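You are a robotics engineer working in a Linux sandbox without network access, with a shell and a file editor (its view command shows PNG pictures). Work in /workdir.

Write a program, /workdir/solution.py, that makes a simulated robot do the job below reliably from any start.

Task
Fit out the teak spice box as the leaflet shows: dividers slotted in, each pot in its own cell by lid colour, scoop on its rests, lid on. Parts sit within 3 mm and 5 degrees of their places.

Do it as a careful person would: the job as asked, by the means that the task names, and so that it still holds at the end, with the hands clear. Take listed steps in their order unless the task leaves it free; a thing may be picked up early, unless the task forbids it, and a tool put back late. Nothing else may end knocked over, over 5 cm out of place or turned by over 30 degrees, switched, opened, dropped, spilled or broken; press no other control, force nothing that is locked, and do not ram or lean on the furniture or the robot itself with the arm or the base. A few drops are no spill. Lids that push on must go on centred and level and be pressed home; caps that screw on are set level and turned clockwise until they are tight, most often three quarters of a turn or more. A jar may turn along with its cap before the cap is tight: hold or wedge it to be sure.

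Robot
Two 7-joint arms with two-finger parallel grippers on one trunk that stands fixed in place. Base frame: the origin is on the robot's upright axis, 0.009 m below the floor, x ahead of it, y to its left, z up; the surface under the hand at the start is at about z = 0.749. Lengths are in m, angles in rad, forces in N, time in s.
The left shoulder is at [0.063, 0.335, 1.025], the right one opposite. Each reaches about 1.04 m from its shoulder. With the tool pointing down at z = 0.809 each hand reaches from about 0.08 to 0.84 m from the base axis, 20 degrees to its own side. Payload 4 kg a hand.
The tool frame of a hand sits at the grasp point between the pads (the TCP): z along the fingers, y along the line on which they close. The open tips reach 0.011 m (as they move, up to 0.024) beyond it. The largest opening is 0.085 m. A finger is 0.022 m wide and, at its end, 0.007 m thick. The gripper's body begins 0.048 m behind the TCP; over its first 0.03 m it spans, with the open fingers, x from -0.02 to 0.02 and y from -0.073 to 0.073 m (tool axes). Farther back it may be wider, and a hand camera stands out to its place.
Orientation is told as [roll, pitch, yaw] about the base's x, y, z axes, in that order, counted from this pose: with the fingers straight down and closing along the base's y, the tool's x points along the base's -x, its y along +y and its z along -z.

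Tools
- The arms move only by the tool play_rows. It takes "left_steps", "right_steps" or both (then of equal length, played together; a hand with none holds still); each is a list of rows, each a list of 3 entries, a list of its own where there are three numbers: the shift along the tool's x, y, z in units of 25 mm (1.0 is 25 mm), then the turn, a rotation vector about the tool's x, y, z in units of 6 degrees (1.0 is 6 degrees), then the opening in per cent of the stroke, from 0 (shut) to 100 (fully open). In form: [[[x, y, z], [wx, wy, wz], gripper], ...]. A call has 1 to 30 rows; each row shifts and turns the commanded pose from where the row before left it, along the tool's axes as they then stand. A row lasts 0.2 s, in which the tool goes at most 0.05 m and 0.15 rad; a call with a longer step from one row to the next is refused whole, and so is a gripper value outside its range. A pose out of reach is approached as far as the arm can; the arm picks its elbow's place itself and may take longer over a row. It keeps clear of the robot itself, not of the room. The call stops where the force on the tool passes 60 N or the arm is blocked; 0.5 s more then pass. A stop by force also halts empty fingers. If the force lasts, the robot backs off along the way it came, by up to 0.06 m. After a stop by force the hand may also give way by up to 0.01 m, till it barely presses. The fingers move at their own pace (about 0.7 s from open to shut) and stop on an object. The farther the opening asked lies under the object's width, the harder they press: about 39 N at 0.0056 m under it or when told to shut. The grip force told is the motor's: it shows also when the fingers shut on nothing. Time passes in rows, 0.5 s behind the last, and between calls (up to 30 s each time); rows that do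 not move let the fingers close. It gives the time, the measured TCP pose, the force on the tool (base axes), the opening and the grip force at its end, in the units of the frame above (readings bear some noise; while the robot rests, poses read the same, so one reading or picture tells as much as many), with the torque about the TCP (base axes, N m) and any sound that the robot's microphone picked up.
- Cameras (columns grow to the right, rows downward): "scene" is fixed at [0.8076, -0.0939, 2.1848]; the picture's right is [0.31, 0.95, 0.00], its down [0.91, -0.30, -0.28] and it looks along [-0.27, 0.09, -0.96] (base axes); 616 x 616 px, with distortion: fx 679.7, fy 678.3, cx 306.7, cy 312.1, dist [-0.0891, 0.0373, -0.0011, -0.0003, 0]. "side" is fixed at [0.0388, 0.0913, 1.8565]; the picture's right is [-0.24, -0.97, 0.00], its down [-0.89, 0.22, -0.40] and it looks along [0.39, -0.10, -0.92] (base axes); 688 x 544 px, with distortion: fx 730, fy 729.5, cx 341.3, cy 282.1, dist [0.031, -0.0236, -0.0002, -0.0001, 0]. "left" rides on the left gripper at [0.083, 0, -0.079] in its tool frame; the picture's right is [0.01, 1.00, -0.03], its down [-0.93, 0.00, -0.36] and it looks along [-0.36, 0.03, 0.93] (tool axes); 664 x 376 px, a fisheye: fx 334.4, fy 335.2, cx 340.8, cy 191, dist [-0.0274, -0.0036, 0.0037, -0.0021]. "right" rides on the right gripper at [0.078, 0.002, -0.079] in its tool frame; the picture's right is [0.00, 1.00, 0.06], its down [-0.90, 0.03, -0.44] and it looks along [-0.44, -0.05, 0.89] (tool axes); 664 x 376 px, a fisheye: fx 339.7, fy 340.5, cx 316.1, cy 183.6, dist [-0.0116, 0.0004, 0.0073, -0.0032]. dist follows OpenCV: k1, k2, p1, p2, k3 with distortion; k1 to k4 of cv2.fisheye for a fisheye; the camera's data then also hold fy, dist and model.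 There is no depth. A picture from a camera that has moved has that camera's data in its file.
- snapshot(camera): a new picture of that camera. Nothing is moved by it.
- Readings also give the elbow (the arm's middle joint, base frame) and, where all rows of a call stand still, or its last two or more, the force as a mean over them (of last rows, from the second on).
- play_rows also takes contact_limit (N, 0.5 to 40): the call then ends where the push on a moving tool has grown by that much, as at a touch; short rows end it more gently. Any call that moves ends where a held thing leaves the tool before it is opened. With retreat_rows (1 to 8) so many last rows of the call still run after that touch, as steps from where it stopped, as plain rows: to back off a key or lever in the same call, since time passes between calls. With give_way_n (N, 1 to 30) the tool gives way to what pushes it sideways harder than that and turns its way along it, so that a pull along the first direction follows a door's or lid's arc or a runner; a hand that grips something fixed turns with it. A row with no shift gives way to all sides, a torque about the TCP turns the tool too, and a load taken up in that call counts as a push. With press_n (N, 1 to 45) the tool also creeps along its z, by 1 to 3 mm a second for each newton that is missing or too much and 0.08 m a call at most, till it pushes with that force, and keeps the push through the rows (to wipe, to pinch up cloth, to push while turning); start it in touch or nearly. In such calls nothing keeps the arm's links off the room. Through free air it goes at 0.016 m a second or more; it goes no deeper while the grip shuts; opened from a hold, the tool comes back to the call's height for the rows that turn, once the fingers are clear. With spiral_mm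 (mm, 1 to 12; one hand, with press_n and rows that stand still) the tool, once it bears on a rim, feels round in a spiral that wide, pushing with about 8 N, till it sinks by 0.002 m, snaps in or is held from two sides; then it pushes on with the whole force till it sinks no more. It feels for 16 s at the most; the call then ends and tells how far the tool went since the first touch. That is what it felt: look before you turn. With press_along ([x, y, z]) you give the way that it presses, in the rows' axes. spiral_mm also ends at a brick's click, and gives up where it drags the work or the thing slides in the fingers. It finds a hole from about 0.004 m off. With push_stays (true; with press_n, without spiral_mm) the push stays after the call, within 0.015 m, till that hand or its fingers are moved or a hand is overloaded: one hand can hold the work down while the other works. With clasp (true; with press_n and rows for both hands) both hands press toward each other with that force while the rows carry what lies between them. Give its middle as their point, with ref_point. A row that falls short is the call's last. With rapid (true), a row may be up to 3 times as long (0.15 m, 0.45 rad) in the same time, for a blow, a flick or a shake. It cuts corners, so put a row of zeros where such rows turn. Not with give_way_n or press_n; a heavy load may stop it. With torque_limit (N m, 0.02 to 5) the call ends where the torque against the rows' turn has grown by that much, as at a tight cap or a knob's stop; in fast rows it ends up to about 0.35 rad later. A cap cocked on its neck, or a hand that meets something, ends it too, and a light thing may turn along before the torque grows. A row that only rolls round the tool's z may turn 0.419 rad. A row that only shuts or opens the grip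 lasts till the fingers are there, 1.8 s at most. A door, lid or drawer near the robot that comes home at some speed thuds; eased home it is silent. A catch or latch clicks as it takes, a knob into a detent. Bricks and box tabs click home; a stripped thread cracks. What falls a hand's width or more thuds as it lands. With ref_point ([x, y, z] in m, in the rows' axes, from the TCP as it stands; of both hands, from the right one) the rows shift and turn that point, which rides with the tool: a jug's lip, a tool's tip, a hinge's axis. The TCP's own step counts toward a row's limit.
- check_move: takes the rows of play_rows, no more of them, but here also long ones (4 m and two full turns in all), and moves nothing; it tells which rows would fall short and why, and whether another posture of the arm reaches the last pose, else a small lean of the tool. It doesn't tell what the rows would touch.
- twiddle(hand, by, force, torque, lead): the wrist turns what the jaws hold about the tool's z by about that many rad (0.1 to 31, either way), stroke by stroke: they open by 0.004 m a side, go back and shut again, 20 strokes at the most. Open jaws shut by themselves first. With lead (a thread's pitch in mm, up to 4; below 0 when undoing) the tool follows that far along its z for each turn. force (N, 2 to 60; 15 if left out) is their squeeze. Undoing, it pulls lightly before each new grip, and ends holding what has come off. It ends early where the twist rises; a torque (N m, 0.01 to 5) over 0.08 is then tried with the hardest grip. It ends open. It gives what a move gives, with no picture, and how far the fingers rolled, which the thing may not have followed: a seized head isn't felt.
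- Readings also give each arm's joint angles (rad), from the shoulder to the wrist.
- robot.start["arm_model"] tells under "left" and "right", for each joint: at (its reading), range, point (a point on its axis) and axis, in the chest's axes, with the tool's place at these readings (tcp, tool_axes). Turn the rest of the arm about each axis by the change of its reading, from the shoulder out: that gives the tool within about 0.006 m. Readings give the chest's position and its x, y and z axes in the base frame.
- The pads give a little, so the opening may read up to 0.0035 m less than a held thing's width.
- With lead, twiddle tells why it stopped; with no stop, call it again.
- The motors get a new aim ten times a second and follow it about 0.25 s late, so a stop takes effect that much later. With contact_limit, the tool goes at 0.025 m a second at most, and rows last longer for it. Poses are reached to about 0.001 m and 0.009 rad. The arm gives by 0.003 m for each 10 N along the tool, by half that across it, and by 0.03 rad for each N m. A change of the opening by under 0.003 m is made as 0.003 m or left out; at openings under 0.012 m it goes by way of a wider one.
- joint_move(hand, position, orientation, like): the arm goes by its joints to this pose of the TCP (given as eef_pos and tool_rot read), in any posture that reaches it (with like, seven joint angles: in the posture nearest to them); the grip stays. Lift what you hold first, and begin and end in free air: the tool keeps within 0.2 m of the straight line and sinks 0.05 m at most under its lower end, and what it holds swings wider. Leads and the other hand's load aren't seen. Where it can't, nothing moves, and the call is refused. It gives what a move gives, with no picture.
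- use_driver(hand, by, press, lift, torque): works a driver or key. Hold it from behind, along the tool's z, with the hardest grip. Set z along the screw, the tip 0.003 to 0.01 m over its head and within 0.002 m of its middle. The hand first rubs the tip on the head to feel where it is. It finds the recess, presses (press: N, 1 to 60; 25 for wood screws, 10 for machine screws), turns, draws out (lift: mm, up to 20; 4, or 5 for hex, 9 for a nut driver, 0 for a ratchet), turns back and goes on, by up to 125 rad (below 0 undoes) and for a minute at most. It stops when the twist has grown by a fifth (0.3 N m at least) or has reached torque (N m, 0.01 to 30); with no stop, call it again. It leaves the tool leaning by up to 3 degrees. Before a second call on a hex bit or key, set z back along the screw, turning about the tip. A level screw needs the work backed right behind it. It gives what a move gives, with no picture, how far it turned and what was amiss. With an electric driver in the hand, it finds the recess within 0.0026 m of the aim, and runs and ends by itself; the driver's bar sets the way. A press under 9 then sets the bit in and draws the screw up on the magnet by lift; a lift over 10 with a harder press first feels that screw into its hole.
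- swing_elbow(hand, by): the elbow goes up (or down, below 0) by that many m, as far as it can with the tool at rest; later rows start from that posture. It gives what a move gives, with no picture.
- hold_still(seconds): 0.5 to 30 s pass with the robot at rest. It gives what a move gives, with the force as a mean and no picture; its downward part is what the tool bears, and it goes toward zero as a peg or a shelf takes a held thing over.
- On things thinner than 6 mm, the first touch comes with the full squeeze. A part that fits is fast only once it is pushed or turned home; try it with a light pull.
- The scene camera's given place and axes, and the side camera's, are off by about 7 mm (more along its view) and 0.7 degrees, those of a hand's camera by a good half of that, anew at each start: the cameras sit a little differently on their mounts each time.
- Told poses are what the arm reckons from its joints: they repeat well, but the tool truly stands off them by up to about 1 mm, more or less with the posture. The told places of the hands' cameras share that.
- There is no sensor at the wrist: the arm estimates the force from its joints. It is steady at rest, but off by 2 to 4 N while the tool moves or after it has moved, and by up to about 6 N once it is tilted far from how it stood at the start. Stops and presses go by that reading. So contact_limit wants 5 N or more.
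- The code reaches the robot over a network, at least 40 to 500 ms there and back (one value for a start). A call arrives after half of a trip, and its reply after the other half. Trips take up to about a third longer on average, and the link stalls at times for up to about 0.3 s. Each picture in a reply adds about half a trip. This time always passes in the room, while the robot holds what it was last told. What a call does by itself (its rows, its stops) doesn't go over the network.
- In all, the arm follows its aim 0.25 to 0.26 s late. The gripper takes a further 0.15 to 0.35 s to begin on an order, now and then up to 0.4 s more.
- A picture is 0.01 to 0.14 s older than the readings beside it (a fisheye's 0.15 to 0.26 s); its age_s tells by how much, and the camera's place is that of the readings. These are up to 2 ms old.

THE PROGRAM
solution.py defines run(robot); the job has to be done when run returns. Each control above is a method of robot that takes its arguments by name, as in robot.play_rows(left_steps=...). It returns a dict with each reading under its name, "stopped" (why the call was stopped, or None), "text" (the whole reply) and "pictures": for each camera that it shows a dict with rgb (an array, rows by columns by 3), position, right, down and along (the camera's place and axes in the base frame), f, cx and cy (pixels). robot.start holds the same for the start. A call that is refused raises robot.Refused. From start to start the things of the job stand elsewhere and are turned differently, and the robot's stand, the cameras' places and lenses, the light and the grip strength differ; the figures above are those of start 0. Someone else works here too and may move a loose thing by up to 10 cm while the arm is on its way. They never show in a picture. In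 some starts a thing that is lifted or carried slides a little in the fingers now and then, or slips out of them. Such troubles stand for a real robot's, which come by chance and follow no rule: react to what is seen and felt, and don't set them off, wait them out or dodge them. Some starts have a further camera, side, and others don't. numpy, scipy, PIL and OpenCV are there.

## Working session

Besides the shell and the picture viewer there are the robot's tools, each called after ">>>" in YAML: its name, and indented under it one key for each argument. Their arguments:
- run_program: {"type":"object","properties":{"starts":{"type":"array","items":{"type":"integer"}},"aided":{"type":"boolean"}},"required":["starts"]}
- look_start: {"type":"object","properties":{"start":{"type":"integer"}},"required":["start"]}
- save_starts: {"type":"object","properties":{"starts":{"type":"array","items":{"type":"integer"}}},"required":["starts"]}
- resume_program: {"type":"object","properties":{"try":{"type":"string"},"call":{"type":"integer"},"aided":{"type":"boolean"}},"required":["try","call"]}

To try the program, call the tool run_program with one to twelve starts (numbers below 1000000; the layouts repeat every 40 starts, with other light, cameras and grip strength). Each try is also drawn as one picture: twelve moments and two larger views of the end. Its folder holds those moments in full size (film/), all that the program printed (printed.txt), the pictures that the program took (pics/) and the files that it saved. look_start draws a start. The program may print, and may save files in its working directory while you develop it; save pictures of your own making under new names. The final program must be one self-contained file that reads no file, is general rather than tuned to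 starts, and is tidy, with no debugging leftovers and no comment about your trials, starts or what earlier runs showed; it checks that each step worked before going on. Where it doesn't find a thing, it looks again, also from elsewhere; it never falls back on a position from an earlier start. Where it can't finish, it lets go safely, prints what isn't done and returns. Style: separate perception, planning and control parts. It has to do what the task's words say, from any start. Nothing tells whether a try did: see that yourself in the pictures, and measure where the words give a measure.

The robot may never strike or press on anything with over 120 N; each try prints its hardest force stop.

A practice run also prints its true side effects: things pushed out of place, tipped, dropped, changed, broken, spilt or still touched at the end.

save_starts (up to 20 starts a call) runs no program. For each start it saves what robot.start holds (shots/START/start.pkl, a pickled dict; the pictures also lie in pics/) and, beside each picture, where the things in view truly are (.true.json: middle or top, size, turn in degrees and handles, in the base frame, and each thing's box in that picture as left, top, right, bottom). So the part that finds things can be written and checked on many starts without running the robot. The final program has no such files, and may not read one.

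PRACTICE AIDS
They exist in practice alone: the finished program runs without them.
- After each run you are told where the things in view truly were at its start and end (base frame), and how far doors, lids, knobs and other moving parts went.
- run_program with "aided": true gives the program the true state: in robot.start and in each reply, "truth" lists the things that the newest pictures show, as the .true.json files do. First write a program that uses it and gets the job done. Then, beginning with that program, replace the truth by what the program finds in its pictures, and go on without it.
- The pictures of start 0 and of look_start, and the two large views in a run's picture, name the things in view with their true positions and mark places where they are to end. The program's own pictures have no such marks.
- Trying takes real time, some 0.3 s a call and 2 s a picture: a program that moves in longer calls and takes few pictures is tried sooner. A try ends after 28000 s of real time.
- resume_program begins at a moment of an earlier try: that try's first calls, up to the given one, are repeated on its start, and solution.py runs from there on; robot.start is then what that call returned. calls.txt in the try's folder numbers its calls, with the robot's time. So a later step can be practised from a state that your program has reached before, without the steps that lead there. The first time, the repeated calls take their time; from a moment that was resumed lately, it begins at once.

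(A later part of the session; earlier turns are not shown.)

```bash
cd /workdir && cat src/e*.py src/f*.py
```

```text
# ======================================================================================
# Perception: the things on the table
# ======================================================================================

TABLE_GUESS = 0.742
SURE = {BOX: 0.48, POT: 0.48, SHORT: 0.6, LONG: 0.6, SCOOP: 0.48, LID: 0.5, LEAFLET: 0.65}     # least support


@dataclass
class Rests:
    """Ways in which a part may lie: any of the heights over the table (mm) with any of the rolls and pitches."""
    heights: tuple
    rolls: tuple = (0,)
    pitches: tuple = (0,)

    def poses(self, part, table):
        for height, roll, pitch in itertools.product(self.heights, self.rolls, self.pitches):
            laid = replace(part, frame=turned(pitch * DEG * EX) @ turned(roll * DEG * EY))
            yield replace(part, frame=raised(laid.frame, table + height * MM - laid.lowest()))


@dataclass
class Search:
    """How a shape is sought."""
    rests: list
    turns: np.ndarray       # about the upright, in degrees
    play: tuple             # what is left to the fit: shift (mm), turn and tilt (degrees)
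    tries: int              # how many guesses are fitted
    least: float            # the merit that a find needs
    sides: tuple = (0,)     # rolls that look alike from afar


LAID_OUT = {
    POT: Search([Rests([10])], np.zeros(1), ((2, 2, 3), 4, 6), 4, 0.56),
    SCOOP: Search([Rests([6, 13])], np.arange(0, 360, 2), ((2, 5, 2), 1, (2, 10)), 6, 0.5),
    LID: Search([Rests([8])], np.arange(-45, 45, 3), (2.5, 1, 0.8), 4, 0.52),
    **dict.fromkeys(DIVIDERS, Search([Rests([8])], np.arange(-45, 45, 1.2), ((2, 5, 2), 1, (1, 2)), 4, 0.62))}
FALLEN = {
    POT: Search([Rests((1, 10, 20, 30, 41, 53, 66), (0, 25, 48, 70, 90, 110, 132, 155, 180))],
                np.arange(0, 360, 10), ((2.5, 2.5, 4), 5, 8), 44, 0.56, (0, 180)),
    SCOOP: Search([Rests(range(-2, 76, 8), (0,), range(-24, 25, 8))],
                  np.arange(0, 360, 4), ((2, 5, 3), 2, (3, 10)), 19, 0.52),
    LID: Search([Rests((0, 8, 18, 29, 40), (-5, 0, 5), range(-15, 16, 5))],
                np.arange(-45, 45, 2.5), ((3, 3, 4), 1, 2), 12, 0.55),
    **dict.fromkeys(DIVIDERS, Search(
        [Rests((0, 8, 16, 28, 40), range(0, 180, 30)), Rests((2, 10, 22, 40), (0, 90), (-9, -4, 4, 9)),
         Rests((2, 10), (60, 90, 120), (-19, -14, 14, 19)), Rests((22, 50, 64), (90,))],
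        np.arange(-90, 90, 2.5), ((2.5, 6, 4), 1.2, (2, 10)), 30, 0.6, (0, 180)))}
APART = {POT: 0.025, LID: 0.05, SCOOP: (0.008, 0.03), SHORT: (0.005, 0.06), LONG: (0.005, 0.06)}


def resting_play(thing, shift, turn, tilt):
    """The freedom of a thing that lies on something, in level axes through its middle or a standing pot's top."""
    pivot = thing.core()[-1] if thing.shape is POT and is_standing(thing) else thing.middle
    level = pose(pivot, rotation(heading(np.cross(thing.frame[:3, 1], EZ)) * EZ))
    return Play([thing], shift, (*np.broadcast_to(tilt, 2), turn), pivot=inverse(thing.frame) @ level)


def is_standing(part):
    return lean(part.frame) < 25 * DEG


def find_box(views, centre, half):
    """The box as the best of the views shows it, its size still rough; or None."""
    found = []
    for view in views:
        chart = Chart([view], centre, half, 3 * MM)
        guesses = [next(chart.sweep(Thing(BOX, pose(TABLE_GUESS * EZ), scale), np.arange(-36, 37, 3) * DEG, 1, 0.03))
                   for scale in np.arange(0.82, 1.08, 0.035)]
        score, box = max(guesses, key=lambda guess: guess[0])
        if fit([box], [view], [Play([box], (4, 4, 2), (0, 0, 1.5), 0.02)]).support(box) > SURE[BOX]:
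            found.append((score, box))
    return max(found, key=lambda guess: guess[0])[1] if found else None


def calibrate(box, views):
    """Fits the box and its size together with how each camera really sits. Gives the cameras' corrections, or None."""
    mounts = {camera: Play([view for view in views if view.camera == camera], (4, 4, 15), 0.5)
              for camera in sorted({view.camera for view in views})}
    plays = [Play([box], 15, (0.02, 0.02, 3), 0.05), *mounts.values()]
    for view in views:
        told = view.frame
        fit([box], [view], [Play([view], (7, 7, 12), 0.5)], reach=round(8 / length(view.eye - box.middle)))
        plays.append(Play([view], 0.3, 0.05))
        plays[-1].used[:6] = difference(inverse(told) @ view.frame, pose()) / plays[-1].spread[:6]
    for _ in range(2):
        match = fit([box], views, plays, reach=3)
    strays = [length(play.used) for play in plays[1 + len(mounts):]]
    if min(match.support(box, view) for view in views) < 0.8 * SURE[BOX] or max(strays) > 8:
        return None
    return {camera: nudged(pose(), play.used * play.spread) for camera, play in mounts.items()}


def name_colours(colours):
    """Gives each colour a lid colour of its own. Also tells how far the worst one is off."""
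    colours, known = np.array(colours), np.array(list(LID_COLOURS.values()), float)
    if len(colours) > 8:
        colours = (colours - colours.mean(0)) / colours.std(0) * known.std(0) + known.mean(0)
    gaps = colours[:, None] - known
    costs = length(gaps - 0.6 * gaps.mean(-1, keepdims=True))
    rows, columns = linear_sum_assignment(costs ** 2)
    return [list(LID_COLOURS)[column] for column in columns], costs[rows, columns].max()


def colour_at(points, views, others=Solids()):
    """The colour that the views mostly show at the points, or None. The brighter views may hold glare and count less."""
    seen = [(view, view.sees(points, others)) for view in views if len(points)]
    enough = max([6] + [mask.sum() for _, mask in seen]) / 2
    found = [np.median(view.colours(view.pixels(points[mask])), 0) for view, mask in seen if mask.sum() > enough]
    return np.mean(sorted(found, key=min)[:(len(found) + 1) // 2], 0) if found else None


def is_another(pot, colour):
    """Whether the colour seen on its lid shows that this is not the pot it was taken for."""
    return colour is not None and is_standing(pot) and shade_gap(colour, pot.colour) > 55


class Scene:
    """What is known of the box, the leaflet and the parts."""

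    def __init__(self, box):
        self.box, self.leaflet, self.parts = box, None, []
        self.lost = []          # pots that were known and are missing now
        self.homes = []         # the parts as they were laid out
        self.bumps = Solids()   # where the fingers met something unknown

    @property
    def table(self):
        return self.box.frame[2, 3]

    def others(self, thing=None):
        return [other for other in (self.box, self.leaflet, *self.parts) if other not in (None, thing)]

    def tall_things(self):
        """The leaflet, and the wall that runs along the table's left edge."""
        edge = max([self.box.middle[1] + 0.67] + [part.middle[1] + 0.024 for part in self.parts])
        wall = Solids([block((-2000, 2000), (0, 100), (0, 2000))]).placed(pose(edge * EY))
        return wall + solids_of(filter(None, [self.leaflet]))

    def of_shape(self, shape):
        return [part for part in self.parts if part.shape is shape]

    def missing(self):
        return {shape: count - len(self.of_shape(shape)) for shape, count in KIT.items()
                if count > len(self.of_shape(shape))}

    def is_in_box(self, part):
        return bool((np.abs(carry(inverse(self.box.frame), part.middle)[:2]) < 0.122 * self.box.scale).all())

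    def move_box(self, frame, held=None):
        """Takes the box to be at the frame, with all that lies in it."""
        for part in self.parts:
            if part is not held and self.is_in_box(part):
                part.frame = frame @ inverse(self.box.frame) @ part.frame
        self.box.frame = frame

    def landmark(self, fitted):
        """The box as one thing with the top edges of the dividers that are fitted at these places."""
        edges, solids = [BOX.edges], BOX.solids
        for place in fitted:
            frame = twins(pose(np.multiply(place.position, MM)), place.shape)[0]
            tops = place.shape.edges[place.shape.edges[:, 2] > (DIVIDER_HEIGHT - 1) * MM]
            edges.append(np.c_[carry(frame, tops[:, :3]), tops[:, 3:] @ frame[:3, :3].T])
            solids += place.shape.solids.placed(frame)
        return replace(self.box, shape=replace(BOX, edges=np.vstack(edges), solids=solids))

    def find_leaflet(self, views):
        chart = Chart(views, self.box.middle + 0.25 * EX, (0.3, 0.48), 3 * MM)
        standing = Thing(LEAFLET, pose((self.table + 5 * MM) * EZ, rotation(-60 * DEG * EY)), 1.0)
        for _, leaflet in chart.sweep(standing, np.arange(-36, 37, 2) * DEG, 4, (0.015, 0.03)):
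            if fit([leaflet], views, [Play([leaflet], 6, 2, 0.005)], reach=16).support(leaflet) > SURE[LEAFLET]:
                self.leaflet = leaflet
                return True
        return False

    def read_leaflet(self, view):
        """The lid colours of the filled box in the leaflet: rows from the back, each from the right; or None."""
        lids = [np.array([146.4, -74.0, 0]) + np.array([[-12.41, 1.86], [1.86, 13.92], [0, 0]]) @ cell
                for cell in itertools.product(range(3), range(4))]
        spots = [self.leaflet.points(lid + ring(1.5, 0, 8)[:, :3] / MM) for lid in lids]
        if not view.sees(np.vstack(spots)).all():
            return None
        names, worst = name_colours([colour_at(spot, [view]) for spot in spots])
        return names if worst < 50 else None

    def track(self, thing, views, shift=(2.5, 2.5, 0.5)):
        """Brings a resting thing's pose up to date. Tells whether it is there; None if the views don't show."""
        trial = replace(thing)
        tilt = {POT: 1.5, SHORT: (0.3, 1.5), LONG: (0.3, 1.5), SCOOP: 0.3, LID: 0.3, BOX: 0.02}[thing.shape]
        if thing.shape is POT:
            fit([trial], views, [resting_play(trial, shift, 1.0, 2.0)], self.others(thing), reach=16)
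            if lean(trial.frame) < 2.5 * DEG:
                trial.frame, tilt = pose(trial.middle - POT_HEIGHT / 2 * trial.scale * MM * EZ), 0.05
        match = fit([trial], views, [resting_play(trial, shift, 1.0, tilt)], self.others(thing), reach=16)
        if len(match.found(trial)) < 12:
            return None
        colour = colour_at(trial.swatch(), views, solids_of(self.others(thing))) if thing.shape is POT else None
        if match.support(trial) < 0.9 * SURE[thing.shape] or is_another(thing, colour):
            return False
        if thing is self.box:
            self.move_box(trial.frame)
        thing.frame = trial.frame
        return True

    def seek_box(self, views):
        chart = Chart(views, self.box.middle, 0.34, 3 * MM)
        for _, box in chart.sweep(self.box, np.arange(-45, 46, 3) * DEG, 3, 0.03):
            if fit([box], views, [Play([box], (4, 4, 0.3), (0, 0, 1.5))]).support(box) > 0.7 * SURE[BOX]:
                self.move_box(box.frame)
                return bool(self.track(self.box, views))
        return False

    def lose(self, part):
        self.parts.remove(part)
        if part.shape is POT:
            self.lost.append(part)

    def seek(self, shapes, chart, searches):
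        """Adds the missing parts of the shapes that the chart shows."""
        for shape in filter(self.missing().get, shapes):
            for merit, part in self.finds(shape, chart, searches[shape]):
                if shape in self.missing() and merit > searches[shape].least and not self.clashes(part):
                    self._add(part, chart.views)

    def finds(self, shape, chart, search):
        """What on the chart may be a missing part of the shape, the likeliest first: a list of (merit, part)."""
        known, wanted, tried, found = solids_of(self.others()), self.missing()[shape], [], []
        for _, part in sorted(self._guesses(chart, shape, search), key=lambda guess: -guess[0]):
            alike = sum(length(part.middle - middle) < 20 * MM and abs(lean(part.frame) - angle) < 15 * DEG
                        for middle, angle in tried)
            if len(tried) < wanted + search.tries and alike < 3 and not self.clashes(part, known):
                tried.append((part.middle, lean(part.frame)))
                found += [self._examine(part.rolled(roll * DEG), chart.views, search, known) for roll in search.sides]
        found.sort(key=lambda item: -item[0])
        rolls = {POT: (0,), LID: (0,), SCOOP: range(0, 360, 24)}.get(shape, (0, 20, -20))
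        for (_, part), roll in itertools.product(found[:wanted + search.tries // 10], rolls):
            found.append(self._examine(part.rolled(roll * DEG), chart.views, search, known))
        return sorted(found, key=lambda item: -item[0])

    def _palette(self, shape):
        """The colours that a missing part of the shape may have, as far as they are known."""
        lost = [tuple(old.colour) for old in self.lost]
        return {LID: (), POT: tuple(lost) if len(lost) == self.missing().get(POT) else ()}.get(shape, (LIGHT_WOOD,))

    def _guesses(self, chart, shape, search):
        for rests in search.rests:
            for part in rests.poses(Thing(shape, pose(), self.box.scale), self.table):
                turns = [0] if shape is POT and math.sin(lean(part.frame)) < 0.1 else search.turns * DEG
                yield from chart.sweep(part, turns, KIT[shape] + 5, APART[shape], self._palette(shape))

    def _examine(self, part, views, search, known):
        """Fits a guess, and gives its support less what speaks against it."""
        match = fit([part], views, [resting_play(part, *search.play)], self.others(), 12)
        colour, palette = colour_at(part.swatch(), views, known), self._palette(part.shape)
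        strange = 0.0 if not palette else 0.6 if colour is None else 1 - likeness(colour, palette)
        hidden = max(0.0, 1 - len(match.found(part)) / (160 if part.shape in DIVIDERS else 80))
        sunk = part.lowest() < self.table - 3 * MM
        part.info = (round(match.support(part), 2), len(match.found(part)), round(float(strange), 1))
        return match.support(part) - 0.12 * strange - 0.4 * hidden - 0.2 * sunk + 0.02 * is_standing(part), part

    def clashes(self, part, known=None):
        known = known or solids_of(self.others())
        least = 12 * MM if part.shape is POT else 1.5 * MM
        return (known.near(part.middle, 0.15).distance(part.core()) < least).mean() > 0.35

    def _add(self, part, views):
        self.parts.append(part)
        if part.shape is not POT:
            return
        colour = colour_at(part.swatch(), views, solids_of(self.others()))
        part.colour = np.full(3, 128.0) if colour is None else colour
        if len(self.of_shape(POT) + self.lost) > KIT[POT]:
            old = min(self.lost, key=lambda old: 5 * shade_gap(part.colour, old.colour) + length(part.colour - old.colour))
            self.lost.remove(old)
            if not is_another(replace(old, frame=part.frame), colour):
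                part.colour = old.colour
        pots = self.of_shape(POT) + self.lost
        for pot, name in zip(pots, name_colours([pot.colour for pot in pots])[0]):
            pot.label = name


# ======================================================================================
# Planning: reach and paths
# ======================================================================================

def pointing_down(yaw, pitch=0.0):
    return rotation(yaw * EZ) @ rotation(pitch * EY) @ FINGERS_DOWN


def gap_between(points, others):
    return length(points[:, None] - others).min()


class Reach:
    """Where one arm works at ease, judged by its joint angles with the elbow up.

    A rack hangs on the wall beside the left shoulder, so that arm leans its elbow inward and stays behind a fence.
    """

    def __init__(self, start, side):
        model = start["arm_model"][side]
        self.sign, self.elbow_in = (1, 24 * DEG) if side == "left" else (-1, 0.0)
        self.points, self.axes = np.add(model["point"], start["chest position"]), unit(np.array(model["axis"]))
        self.angles = np.array(model["at"])
        self.tool = pose(np.add(model["tcp"], start["chest position"]), tool_axes(start[side + "_tool_rot"]))
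        self.shoulder = self.points[1]
        self.upper, self.fore, self.hand = length(np.diff([*self.points[1::2], self.tool[:3, 3]], axis=0))
        self.limits = np.array(model["range"])[:, 1]
        self.nearest = length(self.upper * EX + self.fore * rotation(self.limits[3] * EZ)[:, 0]) + 0.012
        self.farthest = self.upper + self.fore - 0.012
        self.fence = np.array([0.55, self.shoulder[1] - 0.015])

    def fence_by(self, box):
        """Sets the fence's corner by the box, which tells where in the room the robot stands."""
        self.fence = np.array([box.middle[0] - 0.19, max(box.middle[1] + 0.385, self.fence[1])])

    def overhang(self, point):
        if self.sign < 0:
            return -1.0
        return point[1] - self.fence[1] - np.clip(point[0] - self.fence[0], 0, 0.17)

    def wrist(self, frame):
        return frame[:3, 3] - self.hand * frame[:3, 2]

    def bearing(self, point):
        return heading(point - self.shoulder)

    def margin(self, frame):
        span = length(self.wrist(frame) - self.shoulder)
        return min(span - self.nearest, self.farthest - span)

    def _elbow_axes(self, frame):
        """Toward the wrist, and square to that upward and inward."""
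        ahead = unit(self.wrist(frame) - self.shoulder)
        inward = unit(np.cross(ahead, EZ))
        return np.array([ahead, np.cross(inward, ahead), self.sign * inward])

    def _links(self, frame):
        """The upper arm and the forearm, with the elbow where it belongs."""
        axes = self._elbow_axes(frame)
        span = np.clip(length(self.wrist(frame) - self.shoulder), self.nearest, self.farthest)
        along = (span ** 2 + self.upper ** 2 - self.fore ** 2) / (2 * span)
        off = math.sqrt(self.upper ** 2 - along ** 2)
        upper = np.array([along, off * math.cos(self.elbow_in), off * math.sin(self.elbow_in)]) @ axes
        return np.array([upper, span * axes[0] - upper])

    def skeleton(self, frame, elbow=None):
        """Points along the arm, the hand and its camera."""
        elbow = self.shoulder + self._links(frame)[0] if elbow is None else elbow
        corners = [self.shoulder, elbow, self.wrist(frame), *carry(frame, [(0, 0, -0.03), (0.08, 0, -0.09)])]
        return np.vstack([np.linspace(first, second, 8) for first, second in zip(corners, corners[1:])])

    def joints(self, frame):
        links = unit(self._links(frame))
        bend = swing(*links)
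        upper, fore = (np.c_[np.cross(unit(bend), link), unit(bend), link] for link in links)
        first, last = (Rotation.from_matrix(turn).as_euler("ZYZ")
                       for turn in (upper, fore.T @ frame[:3, :3] * [-1, -1, 1]))
        return np.r_[first, length(bend), last] * [-self.sign, 1, self.sign, 1, self.sign, 1, self.sign]

    def spare(self, frame):
        """How far each joint stays from its end."""
        return self.limits - np.abs(self.joints(frame))

    def strain(self, frame):
        """0 at ease, about 1 close to a joint's end or in an awkward posture, infinite out of reach."""
        margin, wrist = self.margin(frame), self.wrist(frame)
        overhang, crowding = self.overhang(wrist), 0.24 - length((wrist - self.shoulder * [1, -1, 1])[:2])
        if margin < 0 or overhang > 0.005 or crowding > 0:
            return math.inf
        joints = self.joints(frame)
        spare = self.limits - np.abs(joints)
        forward = joints[1] * math.cos(self.sign * joints[0] + self.bearing(wrist))
        troubles = [1 - margin / 0.04, 1.3 - spare[5] / 0.25, 1.3 - spare[6] / 0.55, 1.5 - joints[5] / 0.2,
                    1 - forward / 0.12, 0.5 + overhang / 0.03, 1 + crowding / 0.05]
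        return (np.maximum(troubles, 0) ** 2).sum() if spare.min() > 0.03 else math.inf

    def _forward(self, angles):
        """The tool's frame at the joint angles, with the places and axes of the joints."""
        chain, points, axes = pose(), [], []
        for point, axis, change in zip(self.points, self.axes, angles - self.angles):
            points.append(carry(chain, point))
            axes.append(chain[:3, :3] @ axis)
            chain = chain @ pose(point) @ turned(axis * change) @ pose(-point)
        return chain @ self.tool, np.array(points), np.array(axes)

    def easy_stretch(self, angles, frames):
        """How many of the frames the arm follows, moving its joints the least, before its elbow has drifted off."""
        for count, frame in enumerate(frames):
            for share in (0.4, 1.0, 1.0):
                tool, points, axes = self._forward(angles)
                jacobian = np.c_[np.cross(axes, tool[:3, 3] - points), axes].T
                angles = angles + share * np.linalg.lstsq(jacobian, difference(frame, tool), rcond=1e-3)[0]
            _, upward, inward = self._elbow_axes(frame) @ (points[3] - self.shoulder)
            drift = (math.atan2(inward, upward) - self.elbow_in) / DEG
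            cramped = (self.limits - np.abs(angles)).min() < (0.05 if abs(drift) > 5 else 0.0)
            if abs(drift) > 32 or cramped or (drift < -5 and self.overhang(points[3]) > 0):
                return count
        return len(frames)

    def split(self, frame):
        """The tool's yaw, counted within the wrist's range, and its lean as a rotation vector in the yawed axes."""
        slant, bearing = swing(-EZ, frame[:3, 2]), self.bearing(self.wrist(frame))
        yaw = heading(-rotation(-slant) @ frame[:3, 0])
        return (yaw - bearing) % (-2 * math.pi) + bearing, rotation(-yaw * EZ) @ slant

    def drawn_in(self, frame, slack=0.005, over_fence=0.005):
        """The frame, shifted level until the wrist gets there and is behind the fence."""
        frame = pose(-max(self.overhang(self.wrist(frame)) - over_fence, 0) * EY) @ frame
        wrist = self.wrist(frame) - self.shoulder
        span = np.clip(length(wrist), self.nearest - slack, self.farthest + slack)
        level = wrist * [1, 1, 0]
        return pose(unit(level) * math.sqrt(max(span ** 2 - wrist[2] ** 2, 1e-4)) - level) @ frame

    def path(self, start, goal, step):
        """Frames from start to goal, at most a step apart, that set off and arrive softly."""
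        first, last = (np.hstack([frame[:3, 3], *self.split(frame)]) for frame in (start, goal))
        change = last - first
        if separation(start, goal)[1] < 0.6:
            change[3] = math.remainder(change[3], 2 * math.pi)
        even = max(length(change[:3]) / step, (abs(change[3]) + length(change[4:])) / 0.13, 1.0)
        count = math.ceil(even) + (4 if even > 2 else 2)
        speeds = np.minimum(np.minimum(np.arange(1, count + 1), np.arange(count, 0, -1)), 3)
        states = first + np.outer(np.cumsum(speeds) / speeds.sum(), change)
        frames = [pose(state[:3], rotation(state[3] * EZ) @ rotation(state[4:]) @ FINGERS_DOWN) for state in states]
        return [self.drawn_in(frame) for frame in frames[:-1]] + [self.drawn_in(goal, 0.011, 0.03)]

    def clear_way(self, start, goal, skin, level, obstacles):
        """The two frames, raised so that between them the skin (points in the tool's frame) clears level and obstacles."""
        for least in level + np.arange(0, 0.26, 0.02):
            ends = [raised(frame, max(0.0, least - carry(frame, skin)[:, 2].min())) for frame in (start, goal)]
            swept = np.array([carry(frame, skin) for frame in [ends[0], *self.path(*ends, 0.03)]])
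            rooms = obstacles.distance(swept).reshape(swept.shape[:2]).min(1)
            if swept[..., 2].min() > level - 0.004 and rooms.min() > 0.7 * min(rooms[0], rooms[-1], 0.04):
                break
        return ends

    def parked(self):
        """High above the table, out of the other arm's way."""
        axes = rotation(-55 * DEG * EY) @ pointing_down(-math.pi)
        return pose(self.shoulder + [0.41, -0.04, 0.46] + self.hand * axes[:, 2], axes)


def facing(mount, target, distance, axes):
    """The tool's frame, with these axes, whose camera looks at the target."""
    sight = mount[:3, :3] @ unit(np.array([0, -0.05, 1]))
    return pose(target - axes @ (mount[:3, 3] + distance * sight), axes)


def looking(reach, mount, target, distance, axes, obstacles):
    """A frame that faces the target, swung about it and drawn back as far as reach and obstacles demand."""
    hinge, best = unit(np.cross(EZ, target - reach.shoulder)), (4.0, reach.parked())
    changes = itertools.product(range(-54, 55, 3), range(0, 37, 6), range(-60, 61, 30), (0, 0.08, 0.16))
    for out, inward, spin, back in sorted(changes, key=lambda change: length(np.multiply(change, (1, 1, 0.8, 400)))):
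        turn = rotation((out * hinge + reach.sign * inward * EX) * DEG) @ rotation(spin * DEG * EZ)
        frame = facing(mount, target, distance + back, turn @ axes)
        strain = reach.strain(frame) + 0.8 * (reach.margin(frame) < 0.025)
        if strain < best[0] and obstacles.near(frame[:3, 3], 0.2).distance(carry(frame, OPEN_HAND)).min() > 0.025:
            best = (strain, frame)
        if best[0] < 0.8:
            break
    return best[1]


def watch_post(reach, mount, now, load, worker, worker_skeleton, obstacles):
    """A frame that faces the other hand's load from the side, as squarely to that hand's pads as there is room for."""
    options, target, screen = [], load.middle, WRIST_SOLIDS.placed(worker)
    for azimuth, pitch, distance in itertools.product(range(15, 166, 15), (-30, -18, -5, 8), (0.32, 0.39, 0.48)):
        frame = facing(mount, target, distance, pointing_down((reach.sign * azimuth - 180) * DEG, pitch * DEG))
        eye = carry(frame, mount[:3, 3])
        sight = unit(target - eye)
        cost = 8 * distance - 2 * abs(sight @ worker[:3, 1]) - sight[2] + 3 * screen.hide(eye, load.core(), 0.01).mean()
        options += [(cost + abs(roll) / 120, facing(mount, target, distance, rotation(roll * DEG * sight) @ frame[:3, :3]))
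                    for roll in range(-90, 91, 45)]
    best = (math.inf, reach.parked())
    for cost, frame in sorted(options, key=lambda option: option[0]):
        if cost >= best[0]:
            break
        troubles = [(0.25 - gap_between(reach.skeleton(frame), worker_skeleton)) / 0.035,
                    (0.46 - length(reach.wrist(frame) - reach.shoulder)) / 0.08]
        cost += 3 * reach.strain(frame) + (np.maximum(troubles, 0) ** 2).sum() + 0.4 * separation(frame, now)[1]
        if cost < best[0] and obstacles.near(frame[:3, 3], 0.2).distance(carry(frame, OPEN_HAND)).min() > 0.04:
            best = (cost, frame)
    return best[1]
```

```bash
cd /workdir && cat src/g*.py src/h*.py
```

```text
# ======================================================================================
# Planning: places and grasps
# ======================================================================================

HANDOVER_COST = 3.0
HANDOVER_GAP = 8 * MM       # between the part and each open finger
HANDOVER_RUN = 0.1          # of the straight way by which a hand comes and goes


@dataclass(eq=False)
class Place:
    """Where a part belongs in the box, and how far above that it starts to enter (mm at scale 1)."""
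    shape: Shape
    position: tuple
    entry: float
    title: str
    label: str = ""
    drop: float = 0.0       # how far above it the fingers have to let go

    def frame(self, box):
        return pose(box.points(self.position), box.frame[:3, :3])

    def hover(self, scale):
        """How far above it a part is held while it is lined up."""
        return (POT_HEIGHT if self.shape is POT else self.entry) * scale * MM + 0.012

    def suits(self, part):
        return part.shape is self.shape and part.label == self.label

    def has(self, part, box):
        """Whether the part sits here, as closely as pictures tell."""
        change = difference(part.frame, nearest_twin(self.frame(box), part))
        aside = 3 * MM if self.shape is SCOOP else 4 * MM       # walls hold the others closer than that
        turn = change[3:] @ part.frame[:3, :3] * [1, 0.4 if self.shape is SCOOP else 1, 1]
        return self.suits(part) and length(change[:2]) < aside and abs(change[2]) < 5 * MM and length(turn) < 5 * DEG


def places(colours):
    """The leaflet's steps in their order."""
    shorts = [Place(SHORT, (GRID_X, y, FLOOR), RIM - FLOOR, f"{name} short divider")
              for name, y in (("right", -PITCH), ("middle", 0), ("left", PITCH))]
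    longs = [Place(LONG, (GRID_X + x, 0, FLOOR), RIM - FLOOR, f"{name} long divider")
             for name, x in (("back", PITCH / 2), ("front", -PITCH / 2))]
    pots = [Place(POT, (GRID_X + (1 - row) * PITCH, (column - 1.5) * PITCH, FLOOR), RIM - FLOOR, f"{name} pot", name)
            for (row, column), name in zip(itertools.product(range(3), range(4)), colours)]
    return shorts + longs + pots + [Place(SCOOP, (TROUGH_X, 0, SCOOP_AXIS_Z), 8, "scoop", drop=5.5 * MM),
                                    Place(LID, (0, 0, LEDGE), RIM - LEDGE, "lid")]


def twins(frame, shape):
    """The poses in which a part of the shape fills a place."""
    turns = {POT: range(0, 360, 15), SHORT: (90, 270), SCOOP: (0,)}.get(shape, (0, 180))
    return [frame @ turned(turn * DEG * EZ) for turn in turns]


def nearest_twin(frame, part):
    if part.shape is POT:
        return pose(frame[:3, 3], rotation(swing(part.frame[:3, 2], frame[:3, 2])) @ part.frame[:3, :3])
    return min(twins(frame, part.shape), key=lambda twin: separation(twin, part.frame)[1])


@dataclass
class Grip:
    """A spot on a part for the finger tips (mm at scale 1). The hand comes down its z and closes along its y."""
    cost: float
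    spot: np.ndarray
    width: float
    most_tilt: int
    spins: tuple = (0, 180)


def grips(shape):
    if shape is LID:
        return [Grip(0, pose((KNOB_TOP - 21) * EZ), 2 * KNOB_RADIUS, 30, range(0, 360, 30))]
    if shape is POT:
        side, ends = turned(90 * DEG * EY), turned(90 * DEG * EY) @ turned(90 * DEG * EZ)
        return [Grip(0, pose((POT_HEIGHT - 16) * EZ), 2 * CAP_RADIUS, 50, (0,)),
                Grip(0, pose((-12, 0, 17)) @ side, 2 * POT_RADIUS, 30),
                Grip(0, pose(22 * EZ) @ turned(math.pi * EY), 2 * POT_RADIUS, 40, (0,)),
                Grip(3, pose((-10, 0, POT_HEIGHT / 2)) @ ends, POT_HEIGHT, 0)]

    def across(height, along, roll, depth):
        return pose((0, along, height)) @ turned(roll * DEG * EY) @ pose(-depth * EZ) @ turned(90 * DEG * EZ)

    if shape is SCOOP:
        rolls = (-14, -7, 0, 7, 14, *range(24, 337, 12))
        return [Grip(abs(along) / 20 + min(abs(roll), 14) / 14 + 5.5 - depth, across(0, along, roll, depth),
                     2 * HANDLE_RADIUS, 20)
                for along, roll, depth in itertools.product((0, 12, -12, -24, 30, 48), rolls, (5.5, 4))]
    alongs = (0, 10, -10, 18, -18, 21, -21, 31, -31, 48, -48)
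    by_faces = [Grip((along / 22) ** 2 + (2 - depth) / 12, across(15, along, roll, depth), 2 * DIVIDER_HALF, 40)
                for along, roll, depth in itertools.product(alongs, (0, 180), (2, -3, -6))]
    by_edges = [Grip((along / 30) ** 2 + (5 - depth) / 2, across(15, along, roll, depth), DIVIDER_HEIGHT, 0)
                for along, roll, depth in itertools.product(alongs, (90, 270), (5, 2.5, 1.5))]
    return by_faces + by_edges


@dataclass
class Hold:
    """The tool's frame in a part's, and the part's width between the fingers."""
    cost: float
    frame: np.ndarray
    width: float


@functools.cache
def holds(shape, scale):
    """All ways to hold a part of the shape, the best first."""
    found = []
    for grip in grips(shape):
        spot, width = pose(grip.spot[:3, 3] * scale * MM, grip.spot[:3, :3]), grip.width * scale * MM
        for spin, tilt in itertools.product(grip.spins, range(-grip.most_tilt, grip.most_tilt + 1, 10)):
            axes = pointing_down(spin * DEG, tilt * DEG)
            tips = 8 * MM * abs(math.sin(tilt * DEG)) * EZ + 6 * MM * axes[:, 2] * [1, 1, 0]
            frame = spot @ pose(tips - tip_reach(width) * axes[:, 2], axes)
            found.append(Hold(grip.cost + (tilt / 35) ** 2, frame, width))
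    return sorted(found, key=lambda hold: hold.cost)


@functools.cache
def finger_skin(opening):
    return finger_solids(opening).skin()


def backed_off(frame, distance):
    """The tool's frame drawn back as nearly upward as the planes of its pads allow."""
    return pose(distance * unit(EZ - frame[2, 1] * frame[:3, 1])) @ frame


@dataclass
class Stance:
    """A frame of one hand's tool at a part, with the gap that each finger leaves to it when open."""
    cost: float
    side: str = ""
    hold: Hold = None
    frame: np.ndarray = None
    gap: float = 0.0


@dataclass
class Transfer:
    """A part's way from where it lies to a goal. If it changes hands, the meeting is its frame at that moment."""
    cost: float
    part: Thing = None
    take: Stance = None
    put: Stance = None
    meeting: np.ndarray = None


class GraspPlanner:
    """Chooses how one hand takes a part and puts it down, by the arm's ease and the room round the fingers."""

    GAPS = np.array([12, 9, 6, 4, 2.5]) * MM
    LIFT = 0.09
    WRIST = WRIST_SOLIDS.skin()

    def __init__(self, scene, part, side, reach):
        self.part, self.side, self.reach = part, side, reach
        self.obstacles = solids_of(scene.others(part)) + scene.tall_things() + scene.bumps
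        on_table = part.lowest() < scene.table + 4 * MM and part.middle[2] < scene.table + 13 * MM
        self.ground = scene.table + (0 if on_table else MAT)
        self.holds = holds(part.shape, part.scale)

    def improve(self, best, goals, surcharge):
        """A transfer by this hand to one of the goals that costs less than the best so far, or else that one."""
        for hold in self.holds:
            cost = hold.cost + surcharge
            if cost >= best.cost:
                break
            put = self.put(hold, goals, best.cost - cost)
            if put.frame is None:
                continue
            take = self.take(hold, best.cost - cost - put.cost, put.frame)
            if cost + take.cost + put.cost < best.cost:
                best = Transfer(cost + take.cost + put.cost, self.part, take, put)
        return best

    def put(self, hold, goals, limit=math.inf):
        return self._best_stance(hold, [(0, goal @ hold.frame) for goal in goals], limit, 3.5 * MM, None)

    def take(self, hold, limit=math.inf, onward=None):
        """The best stance for a hold. A leaning divider may be taken askew, as the fingers set it right."""
        part = self.part
        starts = twins(part.frame, POT) if part.shape is POT else [part.frame]
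        options = [(0, start @ hold.frame) for start in starts]
        if part.shape in DIVIDERS and abs(part.frame[2, 0] * part.frame[2, 2]) > 0.05:
            tips = pose(carry(options[0][1], (tip_reach(hold.width) - 0.004) * EZ))
            options += [((skew / 14) ** 2, tips @ turned(skew * DEG * part.frame[:3, 1]) @ inverse(tips) @ options[0][1])
                        for skew in (-28, -19, -10, 10, 19, 28)]
        return self._best_stance(hold, options, limit, 6 * MM, onward)

    def _best_stance(self, hold, options, limit, wanted_room, onward):
        best = Stance(math.inf)
        efforts = [(skew + self._effort(frame, onward), skew, frame) for skew, frame in options]
        for effort, skew, frame in sorted(efforts, key=lambda item: item[0]):
            if not effort < min(best.cost, limit):
                break
            obstacles = self.obstacles + self.part.solids() if skew else self.obstacles
            room, gap = self._room(frame, hold.width, wanted_room, obstacles)
            cost = effort + 8 * max(0.0, 1 - room / wanted_room) ** 2 if room > -MM else math.inf
            if cost < best.cost:
                best = Stance(cost, self.side, hold, frame, gap)
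        return best

    def _effort(self, frame, onward):
        if frame[2, 2] > -0.45:
            return math.inf
        reach, yaw = self.reach, self.reach.split(frame)[0]
        roll = yaw - reach.bearing(reach.wrist(frame)) + math.pi
        spin = 0.0 if onward is None else yaw - reach.split(onward)[0]
        strain = max(reach.strain(frame), reach.strain(raised(frame, self.LIFT)))
        toward_partner = max(0.0, reach.sign * frame[1, 2])
        return 2 * strain + 0.1 * roll ** 2 + 0.04 * spin ** 2 + (1 + frame[2, 2]) + 2 * toward_partner

    def _room(self, frame, width, wanted, obstacles):
        """The least room on either side of the fingers, with the gap that makes it largest."""
        best, wrist = (-math.inf, 0.0), carry(frame, self.WRIST)
        around = min(obstacles.near(frame[:3, 3], 0.2).distance(wrist).min(), wrist[:, 2].min() - self.ground - 0.015) / 2
        close = obstacles.near(frame[:3, 3], 0.08)
        sinking = tip_reach(width) * frame[2, 2]
        for gap in self.GAPS[(self.GAPS <= 2 * wanted) & (width + 2 * self.GAPS < STROKE)]:
            skin = carry(frame, finger_skin(width + 2 * gap))
            lowest = skin[:, 2].min() + sinking - tip_reach(width + 2 * gap) * frame[2, 2]
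            if best[0] < min(gap, wanted, around) and lowest > self.ground - 0.6 * MM:
                best = max(best, (min(gap, around, close.distance(skin).min()), gap))
        return best


def hands_fit(first, second):
    """Whether two hands can share a part with these holds, and each draw back from it."""
    relative = inverse(first.frame) @ second.frame
    bodies = np.array([(0, 0, -0.065), (0, 0, -0.12), (0.075, 0, -0.09)])
    if gap_between(bodies, carry(relative, bodies)) < 0.1:
        return False
    solids = WRIST_SOLIDS + finger_solids(first.width + 2 * HANDOVER_GAP)
    fingers, wrist = (carry(relative, skin) for skin in (finger_skin(second.width + 2 * HANDOVER_GAP), GraspPlanner.WRIST))
    shifts = [0 * EZ, 0.02 * EZ, 0.04 * EZ, -0.02 * relative[:3, 2], -0.04 * relative[:3, 2]]
    return all(solids.distance(fingers + shift).min() > 0.008 and solids.distance(wrist + shift).min() > 0.014
               for shift in shifts)


def best_meeting(planners, stances, level):
    """Where above the level a part is passed between the hands most easily: (cost, the part's frame)."""
    part, tools = planners[0].part, [stance.hold.frame for stance in stances]
    across = unit(sum(planner.reach.sign * tool[:3, 2] for planner, tool in zip(planners, tools)))
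    centred = turned(swing(across + 1e-6, -EY)) @ pose(-(tools[0] + tools[1])[:3, 3] / 2)
    skin = np.vstack([part.shape.solids.skin() * part.scale] + [carry(tool, OPEN_HAND) for tool in tools])
    best = (math.inf, None)
    for spin, yaw, roll in itertools.product(range(0, 360, 15), (0, -25, 25), (0, -20, 20)):
        frame = pose(0.44 * EX) @ turned(np.array([roll, 0, yaw]) * DEG) @ turned(spin * DEG * EY) @ centred
        frame = raised(frame, level - carry(frame, skin)[:, 2].min())
        if all((frame @ tool)[2, 2] < 0.1 for tool in tools):
            cost = sum(planner.reach.strain(frame @ tool @ pose(back * EZ)) + (frame @ tool)[2, 2] / 2 + 0.5
                       for planner, tool in zip(planners, tools) for back in (0, -HANDOVER_RUN))
            best = min(best, (cost + (abs(yaw) + abs(roll)) / 100, frame), key=lambda option: option[0])
    return best


def improve_by_handover(best, giver, taker, goals, level):
    """A transfer in which the part changes hands in the air, if that costs less than the best so far."""
    takes = [stance for stance in map(giver.take, giver.holds) if stance.hold]
    puts = [stance for stance in (taker.put(hold, goals) for hold in taker.holds if takes) if stance.hold]
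    if giver.part.shape is POT:
        puts = [replace(put, hold=replace(put.hold, frame=turned(spin * DEG * EZ) @ put.hold.frame))
                for put in puts for spin in range(0, 360, 90)]
    pairs = sorted(((HANDOVER_COST + take.cost + take.hold.cost + put.cost + put.hold.cost, take, put)
                    for take, put in itertools.product(takes, puts)), key=lambda pair: pair[0])
    fitting = (pair for pair in pairs if pair[0] < best.cost and hands_fit(pair[1].hold, pair[2].hold))
    for cost, take, put in itertools.islice(fitting, 24):
        strain, meeting = best_meeting((giver, taker), (take, put), level)
        if cost + strain < best.cost:
            best = Transfer(cost + strain, giver.part, take, put, meeting)
    return best


def plan_transfer(scene, reaches, parts, goals):
    """The easiest way to bring one of the parts to one of the goals, or None."""
    planners = [[GraspPlanner(scene, part, side, reach) for side, reach in reaches.items()] for part in parts]
    crossings = [(1.2 * (planner.reach.sign * (planner.part.middle - scene.box.middle)[1] < 0), planner)
                 for planner in itertools.chain(*planners)]
    best = Transfer(math.inf)
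    for crossing, planner in sorted(crossings, key=lambda item: item[0]):
        best = planner.improve(best, goals, crossing)
    for pair in planners:
        part = pair[0].part
        if part.shape is not LID and best.cost > HANDOVER_COST and not (best.part and is_standing(best.part)):
            for giver, taker in itertools.permutations(pair):
                best = improve_by_handover(best, giver, taker, goals, scene.table + 0.12)
    return best if best.part else None


def spare_places(scene, part):
    """Free places where parts like this one were laid out: its poses standing there, then lying there as it does now."""
    others = solids_of(scene.others())
    free = [home for home in scene.homes if home.shape is part.shape and lean(home.frame) < 3 * DEG
            and others.distance(home.solids().skin()).min() > 0]
    standing = [twin for home in free for twin in twins(home.frame, part.shape)]
    foot = np.r_[part.middle[:2], part.lowest()]
    lying = [pose([*home.middle[:2], home.lowest()], rotation(turn * DEG * EZ)) @ pose(-foot) @ part.frame
             for home in free for turn in range(0, 360, 30) if part.shape is POT]
    return standing, lying


# ======================================================================================
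# Control: one hand
# ======================================================================================

class Hand:
    """Moves one arm by tool frames, and keeps its readings and its camera's calibration."""

    def __init__(self, robot, side, readings):
        self.robot, self.side, self.readings = robot, side, readings
        self.reach = Reach(robot.start, side)
        self.sign = self.reach.sign
        self.mount = inverse(self.frame) @ camera_frame(robot.start["pictures"][side])
        self.correction = pose()
        self.partner = None
        self.level, self.obstacles = 0.0, Solids()      # what long moves keep above and clear of
        self.opening = min(self.width, STROKE)

    @property
    def frame(self):
        return pose(self.readings[self.side + "_eef_pos"], tool_axes(self.readings[self.side + "_tool_rot"]))

    @property
    def width(self):
        return self.readings[self.side + "_width"]

    @property
    def elbow(self):
        return np.array(self.readings[self.side + "_elbow"])

    @property
    def is_gripping(self):
        return self.opening < self.width - 0.003

    def skeleton(self):
        return self.reach.skeleton(self.frame, self.elbow)

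    def fingers(self):
        return finger_solids(self.width).placed(self.frame)

    def arm(self):
        """The gripper's body, the wrist and the forearm."""
        elbow, wrist = self.elbow, self.reach.wrist(self.frame)
        forearm = drum(50, 0, length(wrist - elbow) / MM, pose(elbow, rotation(swing(EZ, wrist - elbow))))
        return WRIST_SOLIDS.placed(self.frame) + Solids([forearm])

    def play(self, frames, **options):
        """Goes through the frames, a row each. Returns why the robot stopped early, or None."""
        rows, before = [], self.frame
        for frame in frames:
            step = inverse(before) @ frame
            shift, turn = step[:3, 3], rotation_vector(step)
            parts = max(1, math.ceil(length(shift) / 0.049), math.ceil(length(turn) / 0.148))
            rows += [[(rotation(-turn * part / parts) @ shift / parts / 0.025).tolist(),
                      (turn / parts / (6 * DEG)).tolist(), 100 * self.opening / STROKE] for part in range(parts)]
            before = frame
        for first in range(0, len(rows), 30):
            try:
                reply = self.robot.play_rows(**{self.side + "_steps": rows[first:first + 30]}, **options)
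            except self.robot.Refused as refusal:
                return str(refusal)
            self.readings.update(reply)
            if reply["stopped"]:
                return reply["stopped"]
        return None

    def move(self, *goals, step=0.045, rest=0, **options):
        frames = [self.frame]
        for goal in goals:
            frames += self.reach.path(frames[-1], goal, step)
        return self.play(frames[1:] + frames[-1:] * rest, **options)

    def grip(self, opening):
        self.opening = float(np.clip(opening, 0, STROKE))
        self.play([self.frame] * 2)

    def unwind(self, goal):
        """Goes by the joints to a frame in free air, with the elbow where it belongs and the wrist in mid range."""
        angles = Rotation.from_matrix(goal[:3, :3] @ FINGERS_DOWN).as_euler("xyz")
        try:
            self.readings.update(self.robot.joint_move(hand=self.side, position=goal[:3, 3].tolist(),
                                                       orientation=angles.tolist(),
                                                       like=self.reach.joints(goal).tolist()))
        except self.robot.Refused:
            self.move(goal)

    def easy_stretch(self, frames):
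        return self.reach.easy_stretch(np.array(self.readings[self.side + "_joint angles"]), frames)

    def is_at(self, frame, tolerance=0.008):
        shift, turn = separation(self.frame, frame)
        return shift < tolerance and turn < 5 * tolerance

    def faces(self, point):
        local = carry(inverse(self.frame @ self.mount), point)
        return length(local) < 0.55 and unit(local)[2] > math.cos(14 * DEG)

    def fly(self, goal, load=np.zeros((0, 3)), step=0.045, right_of_way=True):
        """Goes over everything, with the points of its load, to the goal or as low over it as that height allows."""
        skin = np.vstack([OPEN_HAND, finger_solids(self.width).skin()[::5], load])
        first, last = self.reach.clear_way(self.frame, goal, skin, self.level, self.obstacles)
        frames = self.reach.path(first, last, step)
        if len(load) and self.easy_stretch(frames) < len(frames):
            first, last = raised(first, 0.04), raised(last, 0.04)
        stopped = None if self.is_at(first, 0.004) else self.move(first, step=0.03)
        return stopped or self.travel(last, step, right_of_way)

    def travel(self, goal, step, right_of_way):
        """A long move through free air. The other hand makes way, and the elbow is brought back as it drifts."""
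        frames = self.reach.path(self.frame, goal, step)
        swept = np.vstack([self.reach.skeleton(frame) for frame in frames[::-2]])
        if right_of_way and not self.partner.is_gripping and gap_between(swept, self.partner.skeleton()) < 0.16:
            self.partner.park()
        for _ in range(5):
            easy = self.easy_stretch(frames)
            if easy == len(frames):
                break
            stopped = self.move(frames[easy - 1], step=step) if easy > 2 else None
            if stopped:
                return stopped
            self.unwind(next((frame for frame in frames[easy:] if self.reach.spare(frame).min() > 0.06), goal))
            frames = self.reach.path(self.frame, goal, step)
        return self.play(frames + frames[-1:] * 2)

    def go_empty(self, goal, right_of_way=True):
        self.opening = STROKE
        if not self.is_at(goal):
            self.fly(goal, right_of_way=right_of_way)
        if not self.is_at(goal) and self.is_at(at_height(goal, self.frame[2, 3]), 0.02):
            self.move(goal, rest=2)
        if not self.is_at(goal, 0.02):
            self.unwind(goal)

    def park(self):
        self.go_empty(self.reach.parked(), right_of_way=False)
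```

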